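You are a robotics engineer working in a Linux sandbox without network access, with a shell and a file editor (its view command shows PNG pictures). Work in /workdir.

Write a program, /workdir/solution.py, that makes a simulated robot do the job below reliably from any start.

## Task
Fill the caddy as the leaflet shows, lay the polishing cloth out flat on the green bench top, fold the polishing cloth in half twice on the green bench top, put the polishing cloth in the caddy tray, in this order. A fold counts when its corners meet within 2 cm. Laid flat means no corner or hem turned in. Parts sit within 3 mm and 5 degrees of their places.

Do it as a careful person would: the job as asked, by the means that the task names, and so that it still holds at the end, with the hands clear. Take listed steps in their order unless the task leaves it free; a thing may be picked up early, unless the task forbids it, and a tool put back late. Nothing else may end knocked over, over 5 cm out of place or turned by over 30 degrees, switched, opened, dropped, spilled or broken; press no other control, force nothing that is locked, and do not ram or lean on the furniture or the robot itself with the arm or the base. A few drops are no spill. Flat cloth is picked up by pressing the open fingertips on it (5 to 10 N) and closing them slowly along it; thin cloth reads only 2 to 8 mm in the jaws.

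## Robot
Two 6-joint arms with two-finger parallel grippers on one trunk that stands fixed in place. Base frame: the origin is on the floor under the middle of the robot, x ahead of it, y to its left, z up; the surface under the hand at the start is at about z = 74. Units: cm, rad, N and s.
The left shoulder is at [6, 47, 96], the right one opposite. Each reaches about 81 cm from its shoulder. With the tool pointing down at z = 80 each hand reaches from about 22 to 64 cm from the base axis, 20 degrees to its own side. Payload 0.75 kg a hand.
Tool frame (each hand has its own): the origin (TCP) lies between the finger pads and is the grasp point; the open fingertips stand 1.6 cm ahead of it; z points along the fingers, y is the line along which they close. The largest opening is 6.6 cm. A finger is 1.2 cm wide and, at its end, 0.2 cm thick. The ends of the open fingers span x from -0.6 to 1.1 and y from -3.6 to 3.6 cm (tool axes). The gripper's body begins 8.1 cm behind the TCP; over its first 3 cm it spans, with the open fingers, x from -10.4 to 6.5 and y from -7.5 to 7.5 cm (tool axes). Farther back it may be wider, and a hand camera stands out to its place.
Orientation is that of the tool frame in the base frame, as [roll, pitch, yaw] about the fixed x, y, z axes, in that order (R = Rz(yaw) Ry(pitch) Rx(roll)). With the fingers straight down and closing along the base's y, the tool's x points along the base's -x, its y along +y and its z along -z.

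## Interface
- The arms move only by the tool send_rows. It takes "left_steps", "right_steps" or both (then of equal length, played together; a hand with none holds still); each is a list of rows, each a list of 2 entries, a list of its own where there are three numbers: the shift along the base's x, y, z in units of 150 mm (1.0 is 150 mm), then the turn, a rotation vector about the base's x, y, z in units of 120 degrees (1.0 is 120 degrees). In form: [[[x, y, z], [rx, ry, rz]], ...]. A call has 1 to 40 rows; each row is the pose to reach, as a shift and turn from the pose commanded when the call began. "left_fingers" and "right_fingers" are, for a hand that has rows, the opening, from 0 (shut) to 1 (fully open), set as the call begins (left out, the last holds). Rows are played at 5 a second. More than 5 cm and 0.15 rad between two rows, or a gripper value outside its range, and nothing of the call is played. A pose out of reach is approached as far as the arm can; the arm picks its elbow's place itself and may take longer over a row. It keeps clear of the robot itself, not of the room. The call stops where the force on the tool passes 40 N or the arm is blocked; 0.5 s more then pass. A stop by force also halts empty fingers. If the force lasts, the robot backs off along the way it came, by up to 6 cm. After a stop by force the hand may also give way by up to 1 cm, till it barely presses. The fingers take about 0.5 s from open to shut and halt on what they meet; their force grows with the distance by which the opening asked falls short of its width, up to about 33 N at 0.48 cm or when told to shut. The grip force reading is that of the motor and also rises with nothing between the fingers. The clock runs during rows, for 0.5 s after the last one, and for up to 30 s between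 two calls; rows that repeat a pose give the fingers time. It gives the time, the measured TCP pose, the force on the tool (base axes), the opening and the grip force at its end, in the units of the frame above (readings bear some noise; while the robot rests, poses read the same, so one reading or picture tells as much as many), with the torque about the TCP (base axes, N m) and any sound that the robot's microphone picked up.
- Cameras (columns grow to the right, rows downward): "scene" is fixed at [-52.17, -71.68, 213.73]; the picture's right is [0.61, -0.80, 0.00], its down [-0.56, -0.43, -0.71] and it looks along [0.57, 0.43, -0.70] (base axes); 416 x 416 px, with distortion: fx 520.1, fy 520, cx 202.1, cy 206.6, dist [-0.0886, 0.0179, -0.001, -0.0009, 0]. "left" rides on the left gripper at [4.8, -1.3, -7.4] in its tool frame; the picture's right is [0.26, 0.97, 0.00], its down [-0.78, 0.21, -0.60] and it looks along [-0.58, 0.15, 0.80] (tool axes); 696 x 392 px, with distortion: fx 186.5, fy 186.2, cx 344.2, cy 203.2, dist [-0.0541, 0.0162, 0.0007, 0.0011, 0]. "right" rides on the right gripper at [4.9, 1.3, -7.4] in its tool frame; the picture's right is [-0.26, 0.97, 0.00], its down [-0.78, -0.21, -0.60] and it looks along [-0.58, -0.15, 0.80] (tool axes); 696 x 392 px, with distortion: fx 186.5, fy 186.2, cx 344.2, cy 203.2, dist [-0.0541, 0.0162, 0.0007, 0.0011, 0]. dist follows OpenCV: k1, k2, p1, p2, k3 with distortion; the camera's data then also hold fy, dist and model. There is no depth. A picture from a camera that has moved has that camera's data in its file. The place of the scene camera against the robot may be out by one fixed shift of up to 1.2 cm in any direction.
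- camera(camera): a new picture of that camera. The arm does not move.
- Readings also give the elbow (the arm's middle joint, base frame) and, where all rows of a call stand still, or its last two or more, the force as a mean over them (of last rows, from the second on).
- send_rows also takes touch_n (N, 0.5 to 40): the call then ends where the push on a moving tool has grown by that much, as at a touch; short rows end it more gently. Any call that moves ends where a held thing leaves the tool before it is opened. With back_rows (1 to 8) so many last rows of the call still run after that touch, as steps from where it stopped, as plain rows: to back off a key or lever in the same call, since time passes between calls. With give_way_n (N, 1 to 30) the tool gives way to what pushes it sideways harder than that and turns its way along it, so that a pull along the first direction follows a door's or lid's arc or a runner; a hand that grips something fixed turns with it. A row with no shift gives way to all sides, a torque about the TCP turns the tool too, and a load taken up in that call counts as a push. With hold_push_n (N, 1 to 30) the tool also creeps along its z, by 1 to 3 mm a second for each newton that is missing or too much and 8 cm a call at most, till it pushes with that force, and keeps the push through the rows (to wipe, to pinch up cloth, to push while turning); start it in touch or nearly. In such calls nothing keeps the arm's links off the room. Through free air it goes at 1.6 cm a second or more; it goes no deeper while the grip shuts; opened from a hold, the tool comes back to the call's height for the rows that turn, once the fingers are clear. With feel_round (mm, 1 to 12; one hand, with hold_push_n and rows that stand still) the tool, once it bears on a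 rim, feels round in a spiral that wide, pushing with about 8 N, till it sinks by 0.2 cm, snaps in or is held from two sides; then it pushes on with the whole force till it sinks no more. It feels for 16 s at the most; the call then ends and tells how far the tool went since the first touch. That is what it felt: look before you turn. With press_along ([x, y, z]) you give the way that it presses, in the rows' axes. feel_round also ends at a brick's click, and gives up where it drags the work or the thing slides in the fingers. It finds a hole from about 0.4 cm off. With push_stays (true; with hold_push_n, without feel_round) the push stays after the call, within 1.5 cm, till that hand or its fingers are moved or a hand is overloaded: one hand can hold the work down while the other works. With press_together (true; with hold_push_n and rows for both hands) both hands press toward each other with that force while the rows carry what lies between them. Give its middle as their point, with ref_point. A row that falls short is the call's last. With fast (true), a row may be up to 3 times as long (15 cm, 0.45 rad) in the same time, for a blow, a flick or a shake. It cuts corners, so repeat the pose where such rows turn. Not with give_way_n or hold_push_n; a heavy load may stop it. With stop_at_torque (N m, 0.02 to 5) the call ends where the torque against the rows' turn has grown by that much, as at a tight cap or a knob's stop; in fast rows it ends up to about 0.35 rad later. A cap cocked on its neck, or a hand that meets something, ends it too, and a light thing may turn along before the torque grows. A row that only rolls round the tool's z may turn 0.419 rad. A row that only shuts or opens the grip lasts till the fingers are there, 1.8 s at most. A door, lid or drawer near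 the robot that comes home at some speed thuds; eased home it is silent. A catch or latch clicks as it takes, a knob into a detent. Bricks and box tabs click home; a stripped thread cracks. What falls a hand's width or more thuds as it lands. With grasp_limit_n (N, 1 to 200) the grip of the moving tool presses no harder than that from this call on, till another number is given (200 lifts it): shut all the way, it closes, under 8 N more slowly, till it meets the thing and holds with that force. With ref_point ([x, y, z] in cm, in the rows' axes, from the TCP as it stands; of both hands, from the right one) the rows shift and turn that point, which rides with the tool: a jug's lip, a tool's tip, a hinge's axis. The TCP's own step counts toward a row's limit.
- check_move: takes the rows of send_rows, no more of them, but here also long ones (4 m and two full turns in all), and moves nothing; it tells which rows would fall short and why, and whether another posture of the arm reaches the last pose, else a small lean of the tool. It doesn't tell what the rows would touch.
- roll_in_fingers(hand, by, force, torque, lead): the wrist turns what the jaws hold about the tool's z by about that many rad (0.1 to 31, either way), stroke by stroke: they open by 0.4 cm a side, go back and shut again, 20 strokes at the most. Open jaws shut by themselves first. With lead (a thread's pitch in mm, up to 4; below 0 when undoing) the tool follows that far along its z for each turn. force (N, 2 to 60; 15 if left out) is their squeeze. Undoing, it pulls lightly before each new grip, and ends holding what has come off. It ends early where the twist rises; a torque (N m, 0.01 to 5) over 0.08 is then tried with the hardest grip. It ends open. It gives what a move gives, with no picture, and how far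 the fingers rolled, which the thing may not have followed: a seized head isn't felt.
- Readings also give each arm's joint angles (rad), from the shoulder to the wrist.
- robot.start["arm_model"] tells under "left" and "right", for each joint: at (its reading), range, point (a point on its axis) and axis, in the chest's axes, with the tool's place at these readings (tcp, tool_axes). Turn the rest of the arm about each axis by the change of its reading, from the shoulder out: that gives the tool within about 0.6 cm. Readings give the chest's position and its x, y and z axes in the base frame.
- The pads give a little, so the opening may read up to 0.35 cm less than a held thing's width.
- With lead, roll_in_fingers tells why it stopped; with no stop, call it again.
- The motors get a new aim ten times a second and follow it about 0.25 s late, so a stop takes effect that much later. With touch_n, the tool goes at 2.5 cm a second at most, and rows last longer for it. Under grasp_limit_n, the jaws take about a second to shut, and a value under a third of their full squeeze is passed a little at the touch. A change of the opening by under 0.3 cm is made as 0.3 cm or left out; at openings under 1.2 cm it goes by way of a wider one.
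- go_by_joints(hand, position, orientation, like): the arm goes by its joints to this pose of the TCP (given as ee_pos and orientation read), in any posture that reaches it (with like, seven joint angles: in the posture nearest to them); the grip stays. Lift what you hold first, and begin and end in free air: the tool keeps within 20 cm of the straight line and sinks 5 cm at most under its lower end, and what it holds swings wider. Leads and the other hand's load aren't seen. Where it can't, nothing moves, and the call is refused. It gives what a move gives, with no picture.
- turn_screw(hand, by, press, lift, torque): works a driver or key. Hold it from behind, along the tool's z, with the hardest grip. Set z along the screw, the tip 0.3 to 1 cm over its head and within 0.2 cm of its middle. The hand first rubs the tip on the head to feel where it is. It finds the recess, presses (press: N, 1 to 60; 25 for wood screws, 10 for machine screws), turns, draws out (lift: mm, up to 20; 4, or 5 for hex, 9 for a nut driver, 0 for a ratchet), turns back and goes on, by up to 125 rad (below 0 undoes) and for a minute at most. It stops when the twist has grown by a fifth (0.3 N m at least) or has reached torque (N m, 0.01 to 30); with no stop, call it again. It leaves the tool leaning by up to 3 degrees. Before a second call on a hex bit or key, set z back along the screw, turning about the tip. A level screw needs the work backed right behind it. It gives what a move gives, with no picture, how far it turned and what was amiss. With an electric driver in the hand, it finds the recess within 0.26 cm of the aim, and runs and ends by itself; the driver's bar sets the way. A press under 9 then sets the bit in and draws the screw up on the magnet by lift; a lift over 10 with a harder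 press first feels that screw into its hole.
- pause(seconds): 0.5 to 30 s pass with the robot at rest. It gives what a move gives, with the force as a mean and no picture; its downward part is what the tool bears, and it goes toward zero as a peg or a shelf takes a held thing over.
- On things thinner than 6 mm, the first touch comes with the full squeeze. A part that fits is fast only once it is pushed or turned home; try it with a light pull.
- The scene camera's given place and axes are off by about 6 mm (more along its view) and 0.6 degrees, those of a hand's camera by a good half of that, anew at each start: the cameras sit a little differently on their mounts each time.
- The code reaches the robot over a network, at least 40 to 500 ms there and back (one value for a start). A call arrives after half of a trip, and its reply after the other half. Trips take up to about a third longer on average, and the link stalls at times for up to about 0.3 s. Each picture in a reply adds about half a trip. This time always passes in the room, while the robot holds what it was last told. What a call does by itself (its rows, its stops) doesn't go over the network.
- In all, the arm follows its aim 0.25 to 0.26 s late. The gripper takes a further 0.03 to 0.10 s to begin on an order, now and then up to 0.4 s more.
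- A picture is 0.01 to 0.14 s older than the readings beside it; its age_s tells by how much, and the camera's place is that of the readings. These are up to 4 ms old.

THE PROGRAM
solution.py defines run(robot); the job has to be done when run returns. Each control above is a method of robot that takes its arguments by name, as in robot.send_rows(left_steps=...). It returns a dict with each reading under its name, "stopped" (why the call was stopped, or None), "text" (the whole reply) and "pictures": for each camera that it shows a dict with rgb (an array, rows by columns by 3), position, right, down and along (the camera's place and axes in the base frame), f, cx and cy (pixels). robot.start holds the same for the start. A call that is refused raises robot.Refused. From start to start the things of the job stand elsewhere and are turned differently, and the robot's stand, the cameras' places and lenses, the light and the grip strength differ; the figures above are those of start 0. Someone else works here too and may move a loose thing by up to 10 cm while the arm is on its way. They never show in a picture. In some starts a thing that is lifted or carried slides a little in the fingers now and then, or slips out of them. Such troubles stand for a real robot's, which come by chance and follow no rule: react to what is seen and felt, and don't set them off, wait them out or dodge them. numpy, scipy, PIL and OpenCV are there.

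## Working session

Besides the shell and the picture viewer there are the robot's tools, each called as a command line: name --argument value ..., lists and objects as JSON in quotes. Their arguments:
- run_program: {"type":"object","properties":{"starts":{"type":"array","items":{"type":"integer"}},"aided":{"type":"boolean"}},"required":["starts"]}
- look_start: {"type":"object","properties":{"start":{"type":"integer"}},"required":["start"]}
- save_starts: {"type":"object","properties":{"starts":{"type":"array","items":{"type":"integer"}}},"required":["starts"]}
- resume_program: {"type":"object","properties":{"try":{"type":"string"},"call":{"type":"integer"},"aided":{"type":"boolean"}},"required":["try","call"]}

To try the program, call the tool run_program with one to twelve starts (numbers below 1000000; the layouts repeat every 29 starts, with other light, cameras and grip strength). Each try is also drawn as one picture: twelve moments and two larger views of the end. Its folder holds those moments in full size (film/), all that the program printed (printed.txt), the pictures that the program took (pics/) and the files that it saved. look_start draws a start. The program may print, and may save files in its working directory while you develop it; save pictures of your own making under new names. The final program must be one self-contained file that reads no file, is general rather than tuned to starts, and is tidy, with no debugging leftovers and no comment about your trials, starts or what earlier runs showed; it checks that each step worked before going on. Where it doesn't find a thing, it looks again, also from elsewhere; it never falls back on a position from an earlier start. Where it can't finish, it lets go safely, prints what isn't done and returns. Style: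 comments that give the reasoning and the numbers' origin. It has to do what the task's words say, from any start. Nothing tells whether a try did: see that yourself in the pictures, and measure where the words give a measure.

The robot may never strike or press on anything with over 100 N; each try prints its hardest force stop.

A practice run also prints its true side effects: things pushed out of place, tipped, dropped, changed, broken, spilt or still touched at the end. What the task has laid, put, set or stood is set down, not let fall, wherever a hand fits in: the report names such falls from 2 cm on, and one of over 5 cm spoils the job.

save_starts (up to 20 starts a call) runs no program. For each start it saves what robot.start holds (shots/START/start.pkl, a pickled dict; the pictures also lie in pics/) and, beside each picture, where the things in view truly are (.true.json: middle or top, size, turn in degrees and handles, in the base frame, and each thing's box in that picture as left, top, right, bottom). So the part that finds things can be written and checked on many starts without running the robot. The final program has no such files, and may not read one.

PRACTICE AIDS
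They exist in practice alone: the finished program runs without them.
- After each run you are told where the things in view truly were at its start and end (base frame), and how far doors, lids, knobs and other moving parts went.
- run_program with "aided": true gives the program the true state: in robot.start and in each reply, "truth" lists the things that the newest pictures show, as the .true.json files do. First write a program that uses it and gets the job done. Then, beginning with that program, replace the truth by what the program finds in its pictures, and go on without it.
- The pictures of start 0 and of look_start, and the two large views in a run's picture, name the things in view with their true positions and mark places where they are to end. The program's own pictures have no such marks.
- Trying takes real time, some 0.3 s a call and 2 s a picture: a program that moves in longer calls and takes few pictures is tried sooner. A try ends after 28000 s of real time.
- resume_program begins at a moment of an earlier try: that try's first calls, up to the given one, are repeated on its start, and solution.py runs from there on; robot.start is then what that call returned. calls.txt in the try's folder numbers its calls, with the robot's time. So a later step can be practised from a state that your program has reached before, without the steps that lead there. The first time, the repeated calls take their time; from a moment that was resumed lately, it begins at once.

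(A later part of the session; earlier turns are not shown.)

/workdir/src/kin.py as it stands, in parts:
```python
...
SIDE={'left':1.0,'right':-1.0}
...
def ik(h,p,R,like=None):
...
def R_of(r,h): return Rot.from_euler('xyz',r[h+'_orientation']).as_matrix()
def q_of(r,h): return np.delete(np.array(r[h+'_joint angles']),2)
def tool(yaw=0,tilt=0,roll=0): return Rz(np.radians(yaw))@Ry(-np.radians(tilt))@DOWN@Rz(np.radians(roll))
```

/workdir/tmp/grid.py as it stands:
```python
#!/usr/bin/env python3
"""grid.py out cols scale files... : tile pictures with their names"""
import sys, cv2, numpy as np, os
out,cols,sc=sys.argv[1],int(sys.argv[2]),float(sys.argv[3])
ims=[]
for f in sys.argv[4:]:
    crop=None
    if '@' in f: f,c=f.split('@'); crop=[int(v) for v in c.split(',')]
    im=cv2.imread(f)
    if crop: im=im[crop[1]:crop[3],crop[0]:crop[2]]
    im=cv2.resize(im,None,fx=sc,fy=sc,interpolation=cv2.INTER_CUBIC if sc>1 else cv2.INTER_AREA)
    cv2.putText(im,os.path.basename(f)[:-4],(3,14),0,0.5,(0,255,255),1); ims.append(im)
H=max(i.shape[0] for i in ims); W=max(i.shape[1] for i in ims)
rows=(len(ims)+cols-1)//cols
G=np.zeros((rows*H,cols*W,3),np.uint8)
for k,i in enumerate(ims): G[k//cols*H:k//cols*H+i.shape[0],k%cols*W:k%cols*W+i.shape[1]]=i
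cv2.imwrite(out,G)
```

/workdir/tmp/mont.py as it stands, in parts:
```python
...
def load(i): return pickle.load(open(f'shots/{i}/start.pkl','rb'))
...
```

```bash
cd /workdir; cat > src/expbase.py <<'E'
import time, pickle
class X:
    def __init__(s,robot):
        s.robot=robot; s.r=robot.start; s.log=[]; s.n=0
        s.cmd={h:(np.array(s.r[h+'_ee_pos']),R_of(s.r,h)) for h in SIDE}
    def rec(s,kind,r,**k):
        s.n+=1
        d={a:b for a,b in r.items() if a!='pictures'}; d.update(kind=kind,n=s.n,cmd=dict(s.cmd),**k); s.log.append(d)
    def save(s): pickle.dump(s.log,open('log.pkl','wb'))
    def rows(s,h,way,n=None,step=3,rstep=0.12):
        p0,R0=s.cmd[h]; out=[]; pa,Ra=p0,R0
        for p,R in way:
            p=np.array(p,float); rv=Rot.from_matrix(R@Ra.T).as_rotvec()
            m=n or int(max(1,np.ceil(np.linalg.norm(p-pa)/step),np.ceil(np.linalg.norm(rv)/rstep)))
            for i in range(1,m+1):
                Ri=Rot.from_rotvec(rv*i/m).as_matrix()@Ra
                out.append([list((pa+(p-pa)*i/m-p0)/15),list(Rot.from_matrix(Ri@R0.T).as_rotvec()/np.radians(120))])
            pa,Ra=p,R
        return out
    def go(s,h,p,R=None,f=None,n=None,step=3,hold=0,say=True,**k):
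        R=s.cmd[h][1] if R is None else R
        return s.path(h,[(p,R)],f,n,step,hold,say,**k)
    def path(s,h,way,f=None,n=None,step=3,hold=0,say=True,**k):
        rows=s.rows(h,way,n,step); rows+=rows[-1:]*hold; p,R=way[-1]
        if f is not None: k[h+'_fingers']=f
        t=time.time()
        r=s.r=s.robot.send_rows(**{h+'_steps':rows},**k)
        s.cmd[h]=(np.array(p,float),R)
        s.rec('go',r,h=h,k=k)
        if say: print(s.n,'go',h,np.round(p,1),'real',round(time.time()-t,1),'t',r['time_s'],'->',r[h+'_ee_pos'],'F',r[h+'_force'],'w',r[h+'_gripper_width'],r[h+'_grip_force'],r['stopped'])
        return r
    def sync(s,h): s.cmd[h]=(np.array(s.r[h+'_ee_pos']),R_of(s.r,h))
    def cam(s,c):
        r=s.robot.camera(camera=c); s.rec('cam',r,c=c,pic={a:b for a,b in r['pictures'][c].items() if a!='rgb'}); return r
    def truth(s,r,name):
        for t in r['truth'] if isinstance(r['truth'],list) else r['truth']['things']:
            if name in t['name']: return t
E
cat > tmp/e2.py <<'E'
def run(robot):
    x=X(robot); rng=np.random.default_rng(1)
    cy=x.truth(x.cam('scene'),'care caddy')['centre'][1]
    h='left'
    x.go(h,[40,cy+10,102],tool(0,0))
    for i in range(22):
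        while True:
            yaw=rng.uniform(-120,100); tilt=rng.uniform(-30,15); p=np.array([rng.uniform(36,58),cy+rng.uniform(-8,14),rng.uniform(89,98)])
            R=tool(yaw,tilt); q=ik(h,p,R)
            c=p+R@[4.85,-1.3,-7.4]; a=R@[-.4,.1,.9]; hit=c+a*(77-c[2])/a[2]
            if q is not None and q[2]>0.45 and abs(q[5])<2.8 and np.hypot(hit[0]-53,hit[1]-cy)<8 and abs(Rot.from_matrix(R@x.cmd[h][1].T).magnitude())<2.2: break
        x.go(h,p,R,hold=2,say=False); x.cam(h)
    R=tool(0,0); p=np.array([50,cy,92.])
    x.go(h,p,R,hold=2)
    for ax in range(3):
        for sg in (1,-1,-1,1):
            for i in range(5):
                p=p+np.eye(3)[ax]*sg*0.4; x.go(h,p,R,say=False)
    x.save()
E
cat src/kin.py src/expbase.py tmp/e2.py > solution.py
```

```text
(no output)
```

run_program --starts '[0,1,4,10]' --aided true

```text
start 0: the program ran to its end; ended at 124 s after 107 calls; force stops 0; side effects: none; picture: runs/004_start0/film.png
truly, at the start (base frame, cm): lemon oil bottle middle [49.4, 45.1, 78.7], turned -179.0 degrees; paste wax jar middle [52.0, 36.8, 78.2], turned -92.0 degrees; nut lubricant stick middle [57.6, 35.3, 79.2], turned -158.0 degrees; lacquer gloss bottle middle [59.7, 42.1, 80.7], turned -89.0 degrees; string cleaner bottle middle [32.9, 48.2, 75.2], turned 2.0 degrees; polishing cloth middle [46.2, -36.1, 75.9], its own corners [[39.7, -31.5, 74.1], [37.3, -40.2, 75.9], [53.5, -36.1, 74.1], [47.8, -24.8, 74.1]], 24% lying open; green bench top top [64.8, -1.5, 74.0], turned 90.0 degrees; caddy tray top [40.3, 19.0, 74.6], turned -90.0 degrees; brown work board middle [45.3, 38.5, 74.6], turned -90.0 degrees; care caddy middle [44.3, 19.0, 75.6], turned -90.0 degrees
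truly, at the end (base frame, cm): lemon oil bottle middle [49.4, 45.1, 78.7], turned -179.0 degrees; paste wax jar middle [52.0, 36.8, 78.2], turned -92.0 degrees; nut lubricant stick middle [57.6, 35.3, 79.2], turned -158.0 degrees; lacquer gloss bottle middle [59.7, 42.1, 80.7], turned -89.0 degrees; string cleaner bottle middle [32.9, 48.2, 75.2], turned 2.0 degrees; polishing cloth middle [46.2, -36.1, 75.9], its own corners [[39.7, -31.5, 74.1], [37.3, -40.2, 75.9], [53.5, -36.1, 74.1], [47.8, -24.8, 74.1]], 24% lying open; green bench top top [64.8, -1.5, 74.0], turned 90.0 degrees; caddy tray top [40.3, 19.0, 74.6], turned -90.0 degrees; care caddy middle [44.3, 19.0, 75.6], turned -90.0 degrees; brown work board middle [45.3, 38.5, 74.6], turned -90.0 degrees; caddy leaflet middle [79.3, 19.2, 87.3], turned -97.0 degrees
2 go left [ 40.  29. 102.] real 1.7 t 1.4 -> [39.85, 28.85, 102.47] F [0.9, 0.2, 3.1] w 6.59 0.1 None
47 go left [50. 19. 92.] real 1.5 t 73.8 -> [49.82, 19.02, 90.58] F [8.9, -5.8, -0.7] w 6.59 0.1 None

start 1: the program ran to its end; ended at 151 s after 107 calls; force stops 0; side effects: none; picture: runs/004_start1/film.png
truly, at the start (base frame, cm): lemon oil bottle middle [51.5, 51.6, 79.9], turned 171.0 degrees; paste wax jar middle [28.1, 44.5, 78.2], turned -110.0 degrees; nut lubricant stick middle [45.3, 51.8, 79.2], turned 58.0 degrees; lacquer gloss bottle middle [35.6, 45.7, 80.7], turned -36.0 degrees; string cleaner bottle middle [61.0, 50.3, 78.5], turned 148.0 degrees; polishing cloth middle [52.0, -25.7, 76.0], its own corners [[46.1, -22.5, 74.1], [44.2, -31.6, 74.6], [60.4, -23.8, 74.1], [50.5, -14.5, 74.4]], 24% lying open; green bench top top [64.8, 8.5, 74.0], turned 90.0 degrees; caddy tray top [40.3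, 29.0, 74.6], turned -90.0 degrees; care caddy middle [44.3, 29.0, 75.6], turned -90.0 degrees
truly, at the end (base frame, cm): lemon oil bottle middle [51.5, 51.6, 79.9], turned 171.0 degrees; paste wax jar middle [28.1, 44.5, 78.2], turned -110.0 degrees; nut lubricant stick middle [45.3, 51.8, 79.2], turned 58.0 degrees; lacquer gloss bottle middle [35.6, 45.7, 80.7], turned -36.0 degrees; string cleaner bottle middle [61.0, 50.3, 78.5], turned 148.0 degrees; polishing cloth middle [52.0, -25.7, 76.0], its own corners [[46.1, -22.5, 74.1], [44.2, -31.6, 74.6], [60.4, -23.8, 74.1], [50.5, -14.5, 74.4]], 24% lying open; green bench top top [64.8, 8.5, 74.0], turned 90.0 degrees; caddy tray top [40.3, 29.0, 74.6], turned -90.0 degrees; care caddy middle [44.3, 29.0, 75.6], turned -90.0 degrees; brown work board middle [43.7, 47.4, 74.6], turned -88.0 degrees; caddy leaflet middle [78.8, 31.7, 87.3], turned -89.0 degrees
2 go left [ 40.  39. 102.] real 3.8 t 4.3 -> [39.52, 39.35, 101.89] F [-4.5, 1.1, -1.5] w 6.6 0.0 None
47 go left [50. 29. 92.] real 3.2 t 88.0 -> [49.65, 29.02, 91.96] F [-7.9, 4.0, -0.4] w 6.6 0.1 None

start 4: the program ran to its end; ended at 129 s after 107 calls; force stops 0; side effects: none; picture: runs/004_start4/film.png
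truly, at the start (base frame, cm): lemon oil bottle middle [41.9, 48.0, 79.9], turned 49.0 degrees; paste wax jar middle [29.7, 43.8, 78.2], turned -108.0 degrees; nut lubricant stick middle [31.9, 38.3, 77.2], turned 3.0 degrees; lacquer gloss bottle middle [52.8, 46.1, 80.7], turned 122.0 degrees; string cleaner bottle middle [55.8, 39.7, 79.7], turned 176.0 degrees; polishing cloth middle [42.6, -28.1, 75.9], its own corners [[35.7, -21.2, 74.1], [33.5, -29.8, 75.4], [43.4, -25.6, 79.2], [47.2, -18.1, 74.1]], 21% lying open; green bench top top [64.8, 3.5, 74.0], turned 90.0 degrees; caddy tray top [40.3, 24.0, 74.6], turned -90.0 degrees; care caddy middle [44.3, 24.0, 75.6], turned -90.0 degrees; brown work board middle [45.2, 43.5, 74.6], turned -89.0 degrees
truly, at the end (base frame, cm): lemon oil bottle middle [41.9, 48.0, 79.9], turned 49.0 degrees; paste wax jar middle [29.7, 43.8, 78.2], turned -108.0 degrees; nut lubricant stick middle [31.9, 38.3, 77.2], turned 3.0 degrees; lacquer gloss bottle middle [52.8, 46.1, 80.7], turned 122.0 degrees; string cleaner bottle middle [55.8, 39.7, 79.7], turned 176.0 degrees; polishing cloth middle [42.6, -28.1, 75.9], its own corners [[35.7, -21.2, 74.1], [33.5, -29.8, 75.4], [43.4, -25.6, 79.2], [47.2, -18.1, 74.1]], 21% lying open; green bench top top [64.8, 3.5, 74.0], turned 90.0 degrees; caddy tray top [40.3, 24.0, 74.6], turned -90.0 degrees; care caddy middle [44.3, 24.0, 75.6], turned -90.0 degrees; brown work board middle [45.2, 43.5, 74.6], turned -89.0 degrees; caddy leaflet middle [79.2, 17.1, 87.3], turned -107.0 degrees
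2 go left [ 40.  34. 102.] real 0.9 t 1.5 -> [39.58, 34.11, 101.93] F [-5.7, 2.4, -0.6] w 6.6 0.0 None
47 go left [50. 24. 92.] real 1.7 t 76.1 -> [49.81, 23.97, 90.72] F [11.0, -5.4, 0.0] w 6.6 0.0 None

start 10: the program ran to its end; ended at 136 s after 107 calls; force stops 0; side effects: none; picture: runs/004_start10/film.png
truly, at the start (base frame, cm): lemon oil bottle middle [43.5, 39.4, 78.7], turned 89.0 degrees; paste wax jar middle [35.2, 28.8, 78.2], turned 11.0 degrees; nut lubricant stick middle [57.5, 35.6, 79.2], turned 23.0 degrees; lacquer gloss bottle middle [54.9, 29.3, 80.7], turned -135.0 degrees; string cleaner bottle middle [61.3, 43.7, 75.2], turned -179.0 degrees; polishing cloth middle [47.9, -40.8, 75.9], its own corners [[40.6, -36.2, 74.2], [39.3, -45.9, 74.1], [55.9, -41.4, 74.1], [51.7, -28.3, 74.1]], 26% lying open; green bench top top [64.8, -6.5, 74.0], turned 90.0 degrees; caddy tray top [40.3, 14.0, 74.6], turned -90.0 degrees; care caddy middle [44.3, 14.0, 75.6], turned -90.0 degrees
truly, at the end (base frame, cm): lemon oil bottle middle [43.5, 39.4, 78.7], turned 89.0 degrees; paste wax jar middle [35.2, 28.8, 78.2], turned 11.0 degrees; nut lubricant stick middle [57.5, 35.6, 79.2], turned 23.0 degrees; lacquer gloss bottle middle [54.9, 29.3, 80.7], turned -135.0 degrees; string cleaner bottle middle [61.3, 43.7, 75.2], turned -179.0 degrees; polishing cloth middle [47.9, -40.8, 75.9], its own corners [[40.6, -36.2, 74.2], [39.3, -45.9, 74.1], [55.9, -41.4, 74.1], [51.7, -28.3, 74.1]], 26% lying open; green bench top top [64.8, -6.5, 74.0], turned 90.0 degrees; caddy tray top [40.3, 14.0, 74.6], turned -90.0 degrees; care caddy middle [44.3, 14.0, 75.6], turned -90.0 degrees; brown work board middle [47.3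, 32.9, 74.6], turned -87.0 degrees; caddy leaflet middle [77.3, 17.8, 87.3], turned -85.0 degrees
2 go left [ 40.  24. 102.] real 5.2 t 4.6 -> [39.88, 24.09, 101.97] F [-4.7, 3.3, -2.6] w 6.6 0.1 None
47 go left [50. 14. 92.] real 2.0 t 77.9 -> [49.83, 14.28, 91.82] F [-8.9, 7.2, -1.7] w 6.6 0.0 None
```

```bash
cd /workdir; ls runs runs/*0
```

```text
runs:
003_start0
004_start0
004_start1
004_start10
004_start4

runs/003_start0:
calls.txt
film
film.png
pics
printed.txt
solution.py

runs/004_start0:
calls.txt
film
film.png
log.pkl
pics
printed.txt
solution.py

runs/004_start10:
calls.txt
film
film.png
log.pkl
pics
printed.txt
solution.py
```

```bash
cd /workdir; cat > tmp/a2.py <<'E'
import sys,pickle; sys.path.insert(0,'/workdir/src')
from kin import *
import matplotlib; matplotlib.use('Agg'); import matplotlib.pyplot as plt
fig,ax=plt.subplots(6,2,figsize=(14,13))
for c,st in enumerate([0,1]):
    L=[d for d in pickle.load(open(f'runs/004_start{st}/log.pkl','rb')) if d['kind']=='go']
    Q=[];C=[]
    for d in L:
        q=q_of(d,'left'); Q.append(q); C.append(ik('left',*d['cmd']['left'],like=q))
    Q=np.array(Q);C=np.array(C)
    for j in range(6):
        e=np.degrees(C[:,j]-Q[:,j]); dc=np.r_[0,np.diff(C[:,j])]; dq=np.r_[0,np.diff(Q[:,j])]
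        ax[j,c].plot(e,'k-',lw=.5); ax[j,c].scatter(range(len(e)),e,c=np.where(dc>0,'r','b'),s=np.where(abs(dq)>0.0015,25,4)); ax[j,c].grid(); ax[j,c].set_ylabel(f'j{j}')
plt.tight_layout(); plt.savefig('tmp/v.png',dpi=90)
E
python3 tmp/a2.py
```

```text
Traceback (most recent call last):
  File "/workdir/tmp/a2.py", line 3, in <module>
    import matplotlib; matplotlib.use('Agg'); import matplotlib.pyplot as plt
    ^^^^^^^^^^^^^^^^^
ModuleNotFoundError: No module named 'matplotlib'
```

```bash
cd /workdir; pip list 2>/dev/null | head -30; cat > tmp/plot.py <<'E'
import numpy as np, cv2
def panel(series,W=640,H=180,title='',xy=False,lim=None):
    """series: list of (x,y,color,kind) kind 'l' or radius"""
    im=np.full((H,W,3),255,np.uint8)
    xs=np.concatenate([np.asarray(s[0],float) for s in series]); ys=np.concatenate([np.asarray(s[1],float) for s in series])
    x0,x1,y0,y1=lim or (xs.min(),xs.max(),ys.min(),ys.max()); x1+=1e-9;y1+=1e-9
    f=lambda x,y:(int(45+(x-x0)/(x1-x0)*(W-55)),int(H-18-(y-y0)/(y1-y0)*(H-30)))
    for t in np.linspace(y0,y1,5): cv2.line(im,f(x0,t),f(x1,t),(225,225,225)); cv2.putText(im,f'{t:.2f}',(0,f(x0,t)[1]+4),0,.38,(0,0,0))
    for t in np.linspace(x0,x1,5): cv2.putText(im,f'{t:.1f}',(f(t,y0)[0]-14,H-3),0,.38,(0,0,0))
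    if y0<0<y1: cv2.line(im,f(x0,0),f(x1,0),(150,150,150))
    for x,y,c,k in series:
        P=[f(a,b) for a,b in zip(x,y)]
        if k=='l': cv2.polylines(im,[np.array(P)],False,c,1,cv2.LINE_AA)
        else:
            for p in P: cv2.circle(im,p,k,c,-1)
    cv2.putText(im,title,(50,11),0,.45,(0,0,0)); return im
def save(panels,cols,f='tmp/v.png'):
    while len(panels)%cols: panels.append(np.full_like(panels[0],255))
    cv2.imwrite(f,np.vstack([np.hstack(panels[i:i+cols]) for i in range(0,len(panels),cols)]))
E
cat > tmp/a2.py <<'E'
import sys,pickle; sys.path.insert(0,'/workdir/src')
from kin import *
from plot import *
P=[]
D=[]
for c,st in enumerate([0,1]):
    L=[d for d in pickle.load(open(f'runs/004_start{st}/log.pkl','rb')) if d['kind']=='go']
    Q=[];C=[]
    for d in L:
        q=q_of(d,'left'); Q.append(q); C.append(ik('left',*d['cmd']['left'],like=q))
    D.append((np.array(Q),np.array(C)))
for j in range(6):
  for Q,C in D:
    e=np.degrees(C[:,j]-Q[:,j]); dc=np.r_[0,np.diff(C[:,j])]; dq=np.r_[0,np.diff(Q[:,j])]; i=np.arange(len(e)); mv=abs(dq)>0.0025
    P.append(panel([(i,e,(0,0,0),'l'),(i[(dq>0)&mv],e[(dq>0)&mv],(0,0,255),3),(i[(dq<0)&mv],e[(dq<0)&mv],(255,0,0),3)],title=f'cmd-meas deg j{j}'))
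save(P,2)
E
python3 tmp/a2.py
```

```text
(no output)
```

View /workdir/tmp/v.png

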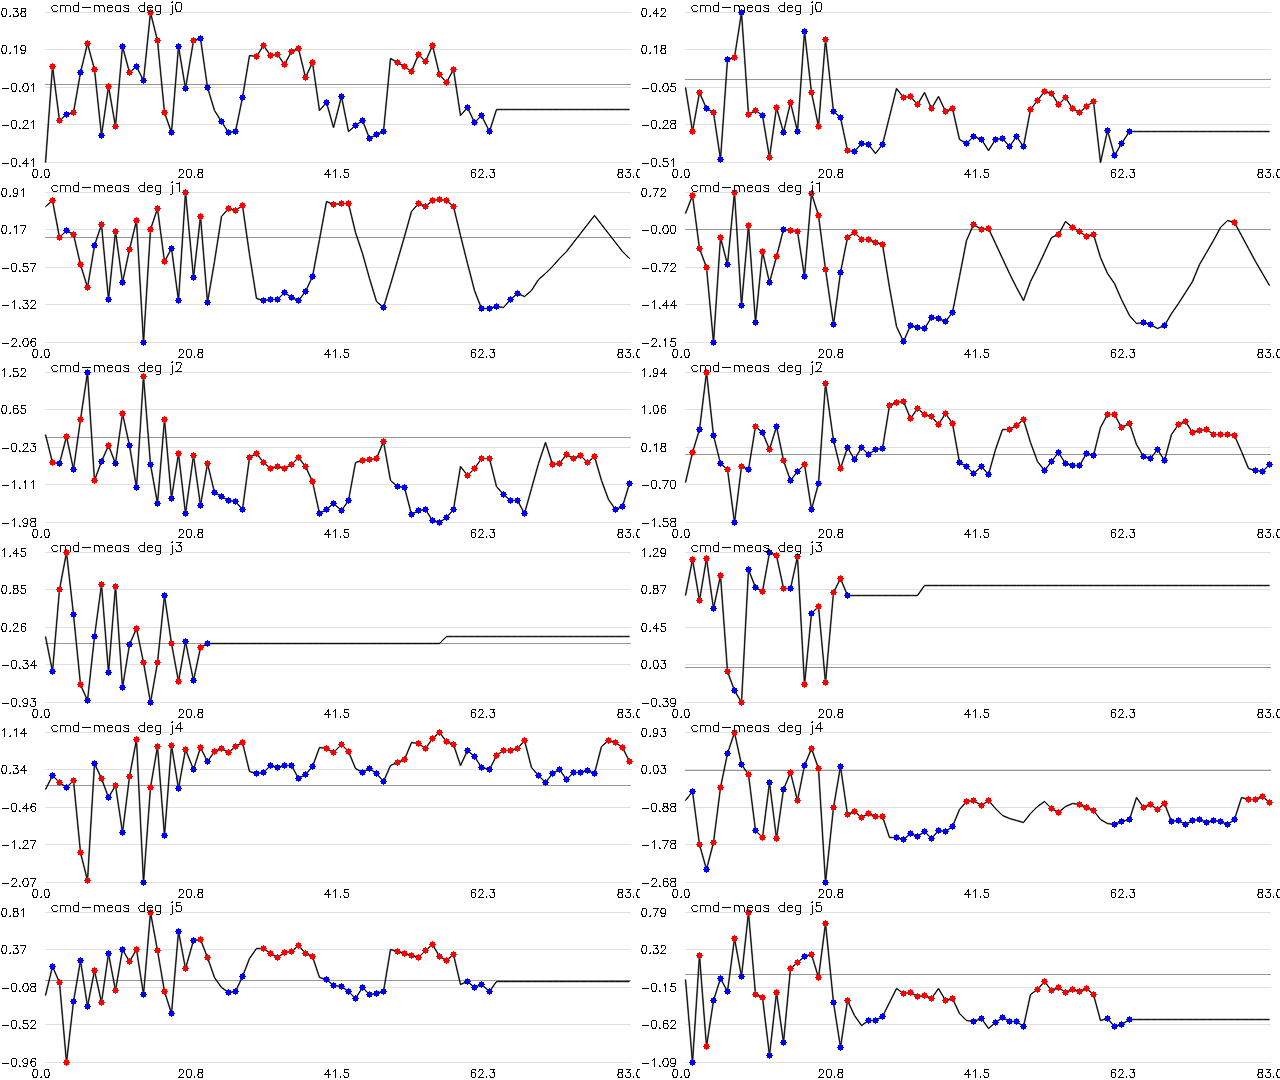

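```bash
cd /workdir; P=runs/004_start0/pics; ls $P/*.png | tail -22 | head -8; tmp/grid.py tmp/v.png 3 0.9 $(ls $P/*left.png | tail -12 )
```

```text
runs/004_start0/pics/004_left.png
runs/004_start0/pics/007_left.png
runs/004_start0/pics/009_left.png
runs/004_start0/pics/012_left.png
runs/004_start0/pics/014_left.png
runs/004_start0/pics/017_left.png
runs/004_start0/pics/020_left.png
runs/004_start0/pics/022_left.png
```

View /workdir/tmp/v.png

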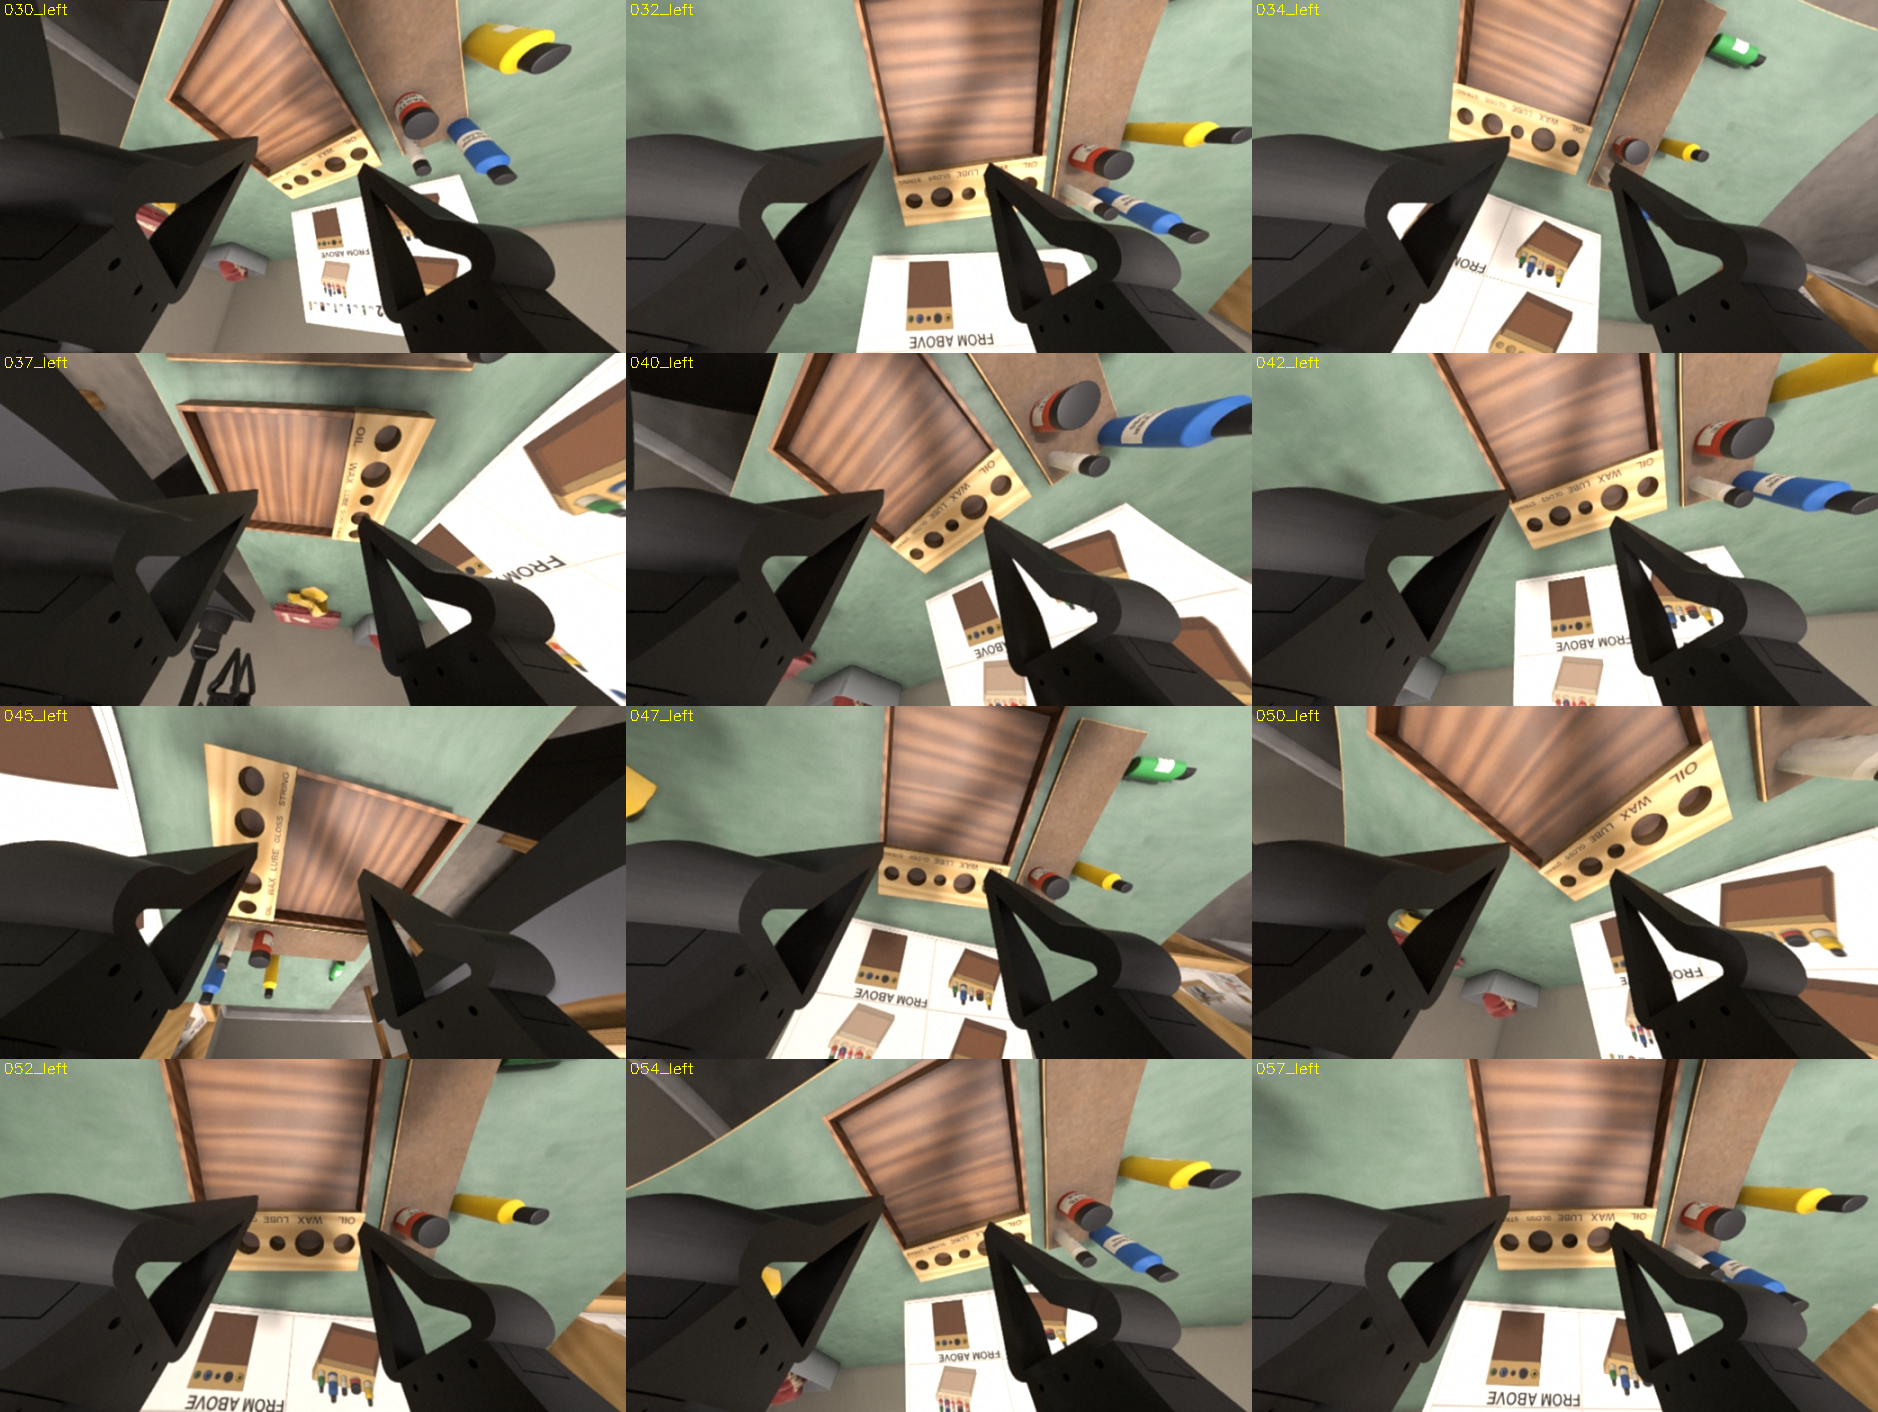

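```bash
cd /workdir; cat > src/cam.py <<'E'
import cv2
class View:
    def __init__(s,pic):
        s.rgb=np.asarray(pic['rgb']); s.p=np.array(pic['position'],float)
        s.R=Rot.from_matrix(np.array([pic['right'],pic['down'],pic['along']],float).T).as_matrix()
        s.K=np.array([[pic['f'],0,pic['cx']],[0,pic.get('fy',pic['f']),pic['cy']],[0,0,1.]]); s.dist=np.array(pic.get('dist',[0]*5),float)
        s.H,s.W=s.rgb.shape[:2]
    def proj(s,P,pose=None):
        p,R=pose or (s.p,s.R)
        c=(np.asarray(P,float)-p)@R; z=np.maximum(c[...,2],1e-3); x=c[...,0]/z; y=c[...,1]/z; r2=x*x+y*y
        k1,k2,p1,p2,_=s.dist; g=1+k1*r2+k2*r2*r2
        u=np.stack([s.K[0,0]*(x*g+2*p1*x*y+p2*(r2+2*x*x))+s.K[0,2],s.K[1,1]*(y*g+p1*(r2+2*y*y)+2*p2*x*y)+s.K[1,2]],-1)
        u[(r2>6)|(c[...,2]<.5)]=-1e3
        return u
    def rays(s,uv):
        uv=np.asarray(uv,float); n=cv2.undistortPointsIter(uv.reshape(-1,1,2),s.K,s.dist,None,None,(3,30,1e-6)).reshape(-1,2)
        d=np.c_[n,np.ones(len(n))]@s.R.T
        return (d/np.linalg.norm(d,axis=1)[:,None]).reshape(uv.shape[:-1]+(3,))
    def hit(s,uv,z):
        d=s.rays(uv); return s.p+d*((z-s.p[2])/d[...,2])[...,None]
    def top(s,x0,x1,y0,y1,z,res=.1,img=None):
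        X,Y=np.meshgrid(np.arange(x1,x0,-res),np.arange(y1,y0,-res),indexing='ij')
        u=s.proj(np.dstack([X,Y,np.full_like(X,z)])).astype(np.float32)
        return cv2.remap(s.rgb if img is None else img,u[...,0],u[...,1],cv2.INTER_LINEAR)
E
cat > tmp/dev.py <<'E'
import sys,pickle,json,glob,os
import numpy as np, cv2
from PIL import Image
exec(open('/workdir/src/kin.py').read()); exec(open('/workdir/src/cam.py').read())
def loadpic(f):
    d=json.load(open(f[:-4]+'.json')); d['rgb']=np.array(Image.open(f).convert('RGB')); return d
def show(ims,cols,f='/workdir/tmp/v.png'):
    H=max(i.shape[0] for i in ims); W=max(i.shape[1] for i in ims); rows=(len(ims)+cols-1)//cols
    G=np.zeros((rows*H,cols*W,3),np.uint8)
    for k,i in enumerate(ims):
        if i.ndim==2: i=np.dstack([i]*3)
        G[k//cols*H:k//cols*H+i.shape[0],k%cols*W:k%cols*W+i.shape[1]]=i
    Image.fromarray(G).save(f)
E
cat > tmp/a3.py <<'E'
from dev import *
ims=[]
for n in ['034','037','045','050']:
    v=View(loadpic(f'runs/004_start0/pics/{n}_left.png'))
    im=v.top(26,63,4,34,77.2,0.07)
    f=lambda x,y:(int((34-y)/.07),int((63-x)/.07))
    cv2.rectangle(im,f(29.3,8),f(59.3,30),(255,0,0)); cv2.line(im,f(50.6,8),f(50.6,30),(255,0,0))
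    ims.append(im)
show(ims,4)
E
python3 tmp/a3.py
```

```text
(no output)
```

View /workdir/tmp/v.png

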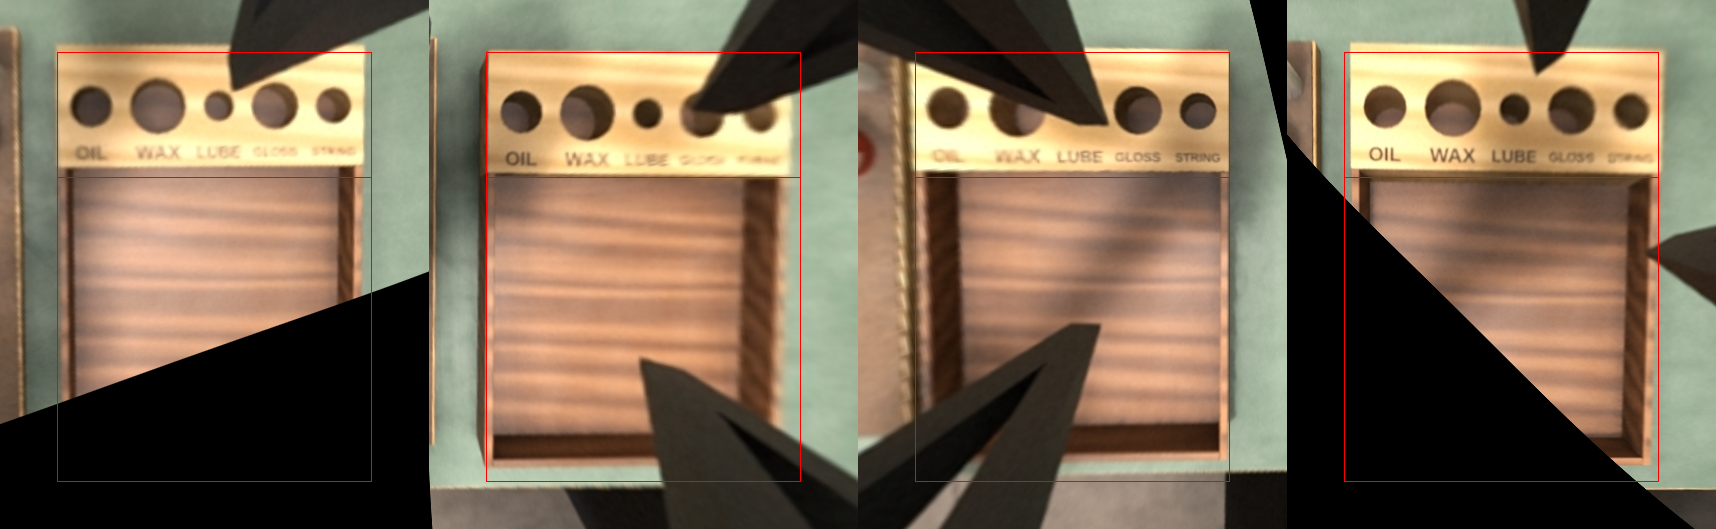

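```bash
cd /workdir; cat > tmp/reg0.py <<'E'
from dev import *
from scipy.optimize import least_squares
from scipy.ndimage import gaussian_filter1d
G0=np.array([11.0*0+8.5,3.8,-0.5,-4.4,-8.5, 1.5,2.0,1.1,1.7,1.3, 11.0,6.3,3.2,0.0])  # hole y, r, hole x, block x0, rim z, edge bias
def model(g,cam):
    """samples: point, outward normal point, kind"""
    P=[];T=[];N=[];K=[]
    def line(a,b,n,k,m):
        a=np.array(a,float);b=np.array(b,float)
        for t in (np.arange(m)+.5)/m: P.append(a+(b-a)*t);T.append((b-a)/np.linalg.norm(b-a));N.append(n);K.append(k)
    z=3.2;x0=g[11]
    line([15,-11,z],[15,11,z],[1,0,0],0,24); line([x0,-10,z],[x0,10,z],[-1,0,0],1,20)
    for s in(1,-1): line([x0,11*s,z],[15,11*s,z],[0,s,0],0,10)
    for i in range(5):
        for a in np.arange(16)*np.pi/8:
            e=np.array([np.cos(a),np.sin(a),0]); P.append(np.array([g[10],g[i],z])+e*g[5+i]);T.append([-e[1],e[0],0]);N.append(-e);K.append(2)
    for s in(1,-1):
        zz=0 if cam[1]*s>11 else g[12]
        line([-15,11*s,zz],[x0,11*s,zz],[0,s,0],3 if zz else 4,20)
    zz=0 if cam[0]<-15 else g[12]
    line([-15,-11,zz],[-15,11,zz],[-1,0,0],3 if zz else 4,20)
    return np.array(P),np.array(T),np.array(N,float),np.array(K)
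def normals(v,P,T,N,pose):
    u=v.proj(P,pose); t=v.proj(P+.05*T,pose)-u; t/=np.linalg.norm(t,axis=1)[:,None]+1e-9; n=np.c_[-t[:,1],t[:,0]]
    s=np.sign(((v.proj(P+.05*N,pose)-u)*n).sum(1)); return u,n*s[:,None]
def search(v,u,n,K,r):
    s=np.arange(-r-3,r+3.01,.5); m=(u[:,None]+n[:,None]*s[None,:,None]).astype(np.float32)
    c=cv2.remap(v.f,m[...,0],m[...,1],cv2.INTER_LINEAR)
    f=np.where((K>=3)[:,None],(c[...,0]-c[...,1])*2,c[...,0]+c[...,1]-c[...,2])
    g=-gaussian_filter1d(f,1.5,axis=1,order=1)*2
    ins=np.roll(c,4,1); out=np.roll(c,-4,1)
    pale=(ins[...,0]>ins[...,1])&(ins[...,1]>.72*ins[...,0])&(ins[...,2]<.85*ins[...,1])&(ins[...,0]>110)
    wood=(ins[...,0]>ins[...,1])&(ins[...,0]>50)
    ok=np.where((K>=3)[:,None],wood&(out[...,1]>out[...,0])&(out[...,1]>60),pale)
    ok&=(out.sum(-1)>150)|(K==2)[:,None]|(K==1)[:,None]
    pk=(g>=np.roll(g,1,1))&(g>=np.roll(g,-1,1))&ok&(abs(s)<=r)
    sc=np.where(pk,g*np.exp(-.5*(s/r)**2),0); i=np.clip(sc.argmax(1),1,len(s)-2); a=np.arange(len(u))
    d=s[i]+.25*(g[a,i-1]-g[a,i+1])/(g[a,i-1]-2*g[a,i]+g[a,i+1]-1e-9)
    good=(sc[a,i]>8)&(u[:,0]>4)&(u[:,0]<v.W-5)&(u[:,1]>4)&(u[:,1]<v.H-5)
    return u+n*d[:,None],good
def pose_of(v,c,x): return (v.p-c+x[:3],Rot.from_rotvec(x[3:]).as_matrix()@v.R)
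def fit(v,c,g,x=None,rs=(14,10,6,4,3,2.5)):
    v.f=v.rgb.astype(np.float32); x=np.zeros(6) if x is None else x
    for r in rs:
        pose=pose_of(v,c,x); P,T,N,K=model(g,pose[0]); u,n=normals(v,P,T,N,pose); e,ok=search(v,u,n,K,r)
        if r>7: ok&=K!=2
        f=lambda x:np.r_[((v.proj(P[ok],pose_of(v,c,x))-e[ok])*n[ok]).sum(1)+g[13],x[:3]/2,x[3:]/.1]
        o=least_squares(f,x,loss='cauchy',f_scale=max(.4,r/5),x_scale=[1,1,1,.05,.05,.05]); x=o.x
    return x,(e,n,ok,K),o.fun[:-6]
if __name__=='__main__':
    D=[]
    for st,cy in [(0,19),(1,29),(4,24),(10,14)]:
        L=[d for d in pickle.load(open(f'runs/004_start{st}/log.pkl','rb'))]
        fs=sorted(glob.glob(f'runs/004_start{st}/pics/*left.png'))[1:]
        idx=[i for i,d in enumerate(L) if d['kind']=='cam' and d['c']=='left']
        for f,i in zip(fs,idx):
            v=View(loadpic(f)); c=np.array([44.3,cy,74]); x,m,res=fit(v,c,G0)
            D.append(dict(st=st,f=f,v=v,c=c,x=x,m=m,r=L[i-1],n=(abs(res)<1).sum()))
    g=G0.copy()
    for it in range(4):
        A=[];B=[]
        for d in D:
            d['x'],d['m'],res=fit(d['v'],d['c'],g,d['x'],(4,2.5)); d['n']=(abs(res)<.8).sum(); d['res']=res
            if d['n']<90: continue
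            e,n,ok,K=d['m']; cam=pose_of(d['v'],d['c'],d['x'])[0]
            f=lambda y:((d['v'].proj(model(y[6:],cam)[0][ok],pose_of(d['v'],d['c'],y[:6]))-e[ok])*n[ok]).sum(1)+y[6+13]
            y=np.r_[d['x'],g]; r=f(y); J=np.array([(f(y+1e-4*k)-r)/1e-4 for k in np.eye(len(y))]).T
            w=1/np.sqrt(1+(r/.4)**2); J*=w[:,None]; r=r*w
            Q,_=np.linalg.qr(J[:,:6]); A.append(J[:,6:]-Q@(Q.T@J[:,6:])); B.append(r-Q@(Q.T@r))
        g=g-np.linalg.lstsq(np.vstack(A),np.concatenate(B),rcond=None)[0]; print(g.round(3),len(A),np.concatenate(B).std())
    print([d['n'] for d in D])
    pickle.dump([dict(st=d['st'],f=d['f'],x=d['x'],n=d['n'],r=d['r'],p=d['v'].p,R=d['v'].R) for d in D],open('tmp/reg0.pkl','wb'))
E
python3 tmp/reg0.py; python3 - <<'E'
import sys,pickle; sys.path.insert(0,'/workdir/src')
from kin import *
np.set_printoptions(suppress=True,linewidth=200)
for d in pickle.load(open('/workdir/tmp/reg0.pkl','rb')):
    if d['st'] in(0,1) and d['n']>80:
        r=d['r']; p=np.array(r['left_ee_pos']); dR=Rot.from_rotvec(d['x'][3:]).as_matrix()
        tcp=d['p']+d['x'][:3]+dR@(p-d['p'])
        print(d['st'],d['n'],'q',q_of(r,'left').round(2),'dtcp',(tcp-p).round(2),'rot',np.degrees(d['x'][3:]).round(1))
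E
```

```text
[ 8.603  3.85  -0.504 -4.543 -8.773  1.501  2.003  1.097  1.697  1.27
 10.774  6.385  3.152  0.275] 63 0.2757953510296914
[ 8.617  3.853 -0.509 -4.565 -8.821  1.509  2.014  1.109  1.712  1.305
 10.734  6.428  3.141  0.36 ] 88 0.1896801870904791
[ 8.618  3.852 -0.51  -4.569 -8.828  1.51   2.015  1.11   1.714  1.31
 10.726  6.435  3.139  0.369] 88 0.14146180078102286
[ 8.619  3.852 -0.51  -4.57  -8.83   1.511  2.016  1.111  1.714  1.312
 10.724  6.437  3.139  0.371] 88 0.13821078960184405
[np.int64(142), np.int64(163), np.int64(155), np.int64(169), np.int64(170), np.int64(162), np.int64(157), np.int64(165), np.int64(134), np.int64(175), np.int64(169), np.int64(135), np.int64(156), np.int64(171), np.int64(175), np.int64(160), np.int64(132), np.int64(154), np.int64(160), np.int64(122), np.int64(154), np.int64(137), np.int64(144), np.int64(141), np.int64(158), np.int64(145), np.int64(156), np.int64(160), np.int64(165), np.int64(163), np.int64(168), np.int64(153), np.int64(159), np.int64(128), np.int64(157), np.int64(166), np.int64(119), np.int64(142), np.int64(158), np.int64(170), np.int64(160), np.int64(146), np.int64(144), np.int64(158), np.int64(146), np.int64(163), np.int64(154), np.int64(162), np.int64(161), np.int64(161), np.int64(167), np.int64(166), np.int64(156), np.int64(157), np.int64(131), np.int64(165), np.int64(163), np.int64(136), np.int64(152), np.int64(144), np.int64(172), np.int64(162), np.int64(154), np.int64(148), np.int64(161), np.int64(122), np.int64(134), np.int64(144), np.int64(144), np.int64(157), np.int64(166), np.int64(169), np.int64(153), np.int64(170), np.int64(145), np.int64(177), np.int64(165), np.int64(167), np.int64(169), np.int64(164), np.int64(112), np.int64(157), np.int64(167), np.int64(171), np.int64(150), np.int64(153), np.int64(175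), np.int64(158)]
0 142 q [ 0.55  0.35  1.66 -0.    1.    0.09] dtcp [-0.23  0.43  0.37] rot [-0.8  1.8  0.7]
0 163 q [0.7  0.47 1.19 0.08 1.51 1.38] dtcp [-0.13  0.25  0.61] rot [-1.1  2.   0.1]
0 155 q [0.37 0.47 1.54 0.52 1.08 1.56] dtcp [0.17 0.17 0.71] rot [-1.7  1.2  0.3]
0 169 q [ 0.66  0.56  1.08 -0.13  1.44  1.04] dtcp [-0.32  0.34  0.41] rot [-1.   1.9  0.2]
0 170 q [ 0.27  0.61  1.12  0.16  1.44 -1.54] dtcp [0.01 0.5  0.6 ] rot [-1.1  1.   0. ]
0 162 q [ 0.34  0.69  0.83  0.02  1.65 -1.66] dtcp [0.05 0.5  0.5 ] rot [-1.2  1.2 -0.1]
0 157 q [ 0.58  0.61  1.12 -0.1   1.32  0.75] dtcp [-0.26  0.36  0.36] rot [-1.2  1.7  0.3]
0 165 q [0.38 0.73 1.   0.26 1.49 1.27] dtcp [-0.02  0.14  0.69] rot [-1.5  1.4  0.1]
0 134 q [ 0.43  0.35  1.57  0.06  1.02 -0.2 ] dtcp [-0.2   0.38  0.39] rot [-0.7  1.7  0.7]
0 175 q [0.48 0.67 1.03 0.22 1.51 1.27] dtcp [-0.05  0.19  0.67] rot [-1.5  1.6  0. ]
0 169 q [ 0.38  0.07  1.91  0.18  0.96 -0.63] dtcp [-0.16  0.49  0.4 ] rot [-1.   1.5  0.4]
0 135 q [0.66 0.87 0.72 0.07 1.78 0.29] dtcp [-0.07  0.44  0.67] rot [-1.1  2.  -0. ]
0 156 q [0.41 0.88 0.51 0.1  1.94 0.5 ] dtcp [-0.06  0.24  0.68] rot [-1.   1.8 -0.3]
0 171 q [ 0.32  0.41  1.46  0.25  1.31 -1.55] dtcp [0.09 0.53 0.49] rot [-1.4  1.2  0.2]
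0 175 q [ 0.55  0.57  1.19 -0.03  1.48 -0.49] dtcp [-0.1   0.46  0.48] rot [-1.   1.8  0.3]
0 160 q [ 0.61  0.75  0.88  0.    1.6  -0.01] dtcp [-0.12  0.5   0.55] rot [-1.2  1.9  0.1]
0 132 q [ 0.68  0.78  0.92 -0.    1.45  2.22] dtcp [0.04 0.17 0.52] rot [-1.3  1.8  0.2]
0 154 q [0.62 0.76 0.77 0.08 1.75 0.54] dtcp [-0.14  0.41  0.65] rot [-1.2  1.9 -0.1]
0 160 q [ 0.58  0.49  1.44  0.1   1.06 -0.49] dtcp [-0.1   0.61  0.41] rot [-1.   1.7  0.4]
0 122 q [0.5  0.75 0.99 0.06 1.62 0.26] dtcp [-0.11  0.32  0.6 ] rot [-1.3  1.8  0.2]
0 154 q [0.68 0.35 1.52 0.01 1.27 0.05] dtcp [-0.2   0.47  0.48] rot [-0.9  1.9  0.5]
0 137 q [0.58 0.9  0.71 0.07 1.75 0.32] dtcp [-0.08  0.36  0.63] rot [-1.2  1.9  0. ]
1 144 q [ 0.34  0.22  1.85  0.    0.94 -0.13] dtcp [ 0.58 -0.23  0.1 ] rot [-0.1 -0.3 -0.5]
1 141 q [0.52 0.28 1.48 0.08 1.45 1.18] dtcp [0.3  0.4  0.01] rot [ 0.1 -0.6 -0.5]
1 158 q [0.15 0.41 1.64 0.53 1.18 1.34] dtcp [ 0.05  0.49 -0.22] rot [ 0.3 -0.4 -0.5]
1 145 q [ 0.49  0.4   1.39 -0.13  1.32  0.89] dtcp [0.49 0.26 0.18] rot [ 0.  -0.4 -0.6]
1 156 q [0.45 0.72 0.81 0.02 1.74 0.31] dtcp [0.56 0.01 0.03] rot [-0.4 -0.4 -0.5]
1 160 q [ 0.08  0.54  1.24  0.15  1.39 -1.73] dtcp [ 0.02 -0.55  0.2 ] rot [-0.1  0.  -0.4]
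1 165 q [ 0.37  0.67  0.96 -0.13  1.57 -1.15] dtcp [ 0.18 -0.55  0.01] rot [-0.3  0.1 -0.4]
1 163 q [ 0.14  0.58  1.07  0.01  1.52 -1.85] dtcp [-0.09 -0.55  0.15] rot [-0.1  0.2 -0.5]
1 168 q [ 0.4   0.81  0.72 -0.06  2.05 -0.1 ] dtcp [ 0.58 -0.19 -0.18] rot [-0.4 -0.  -0.4]
1 153 q [ 0.4   0.47  1.39 -0.09  1.22  0.59] dtcp [0.55 0.1  0.1 ] rot [ 0.1 -0.6 -0.5]
1 159 q [0.2  0.63 1.19 0.25 1.48 1.07] dtcp [ 0.32  0.46 -0.12] rot [ 0.2 -0.5 -0.5]
1 128 q [ 0.21  0.25  1.71  0.09  0.99 -0.43] dtcp [ 0.55 -0.29  0.19] rot [ 0.  -0.3 -0.4]
1 157 q [0.29 0.54 1.27 0.2  1.48 1.07] dtcp [ 0.36  0.44 -0.08] rot [ 0.1 -0.5 -0.5]
1 166 q [ 0.1  -0.02  2.01  0.22  0.99 -0.93] dtcp [ 0.42 -0.37  0.21] rot [-0.1 -0.3 -0.5]
1 119 q [0.51 0.61 1.2  0.01 1.57 0.12] dtcp [ 0.61 -0.17 -0.08] rot [-0.4 -0.2 -0.5]
1 142 q [0.24 0.67 0.9  0.04 1.8  0.3 ] dtcp [ 0.59  0.08 -0.02] rot [ 0.  -0.3 -0.5]
1 158 q [ 0.1   0.32  1.59  0.24  1.28 -1.78] dtcp [-0.03 -0.56  0.19] rot [-0.2  0.  -0.5]
1 170 q [ 0.37  0.4   1.46 -0.07  1.35 -0.65] dtcp [ 0.41 -0.47  0.  ] rot [-0.3 -0.  -0.5]
1 160 q [ 0.45  0.53  1.25 -0.03  1.44 -0.17] dtcp [ 0.56 -0.27 -0.  ] rot [-0.4 -0.2 -0.5]
1 146 q [0.51 0.56 1.3  0.02 1.3  2.04] dtcp [-0.03  0.53  0.09] rot [ 0.3 -0.3 -0.6]
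1 144 q [0.45 0.55 1.16 0.04 1.61 0.36] dtcp [ 0.58 -0.04 -0.01] rot [-0.2 -0.4 -0.4]
1 158 q [ 0.39  0.34  1.68  0.12  0.99 -0.69] dtcp [ 0.4  -0.48  0.11] rot [-0.3 -0.2 -0.6]
```

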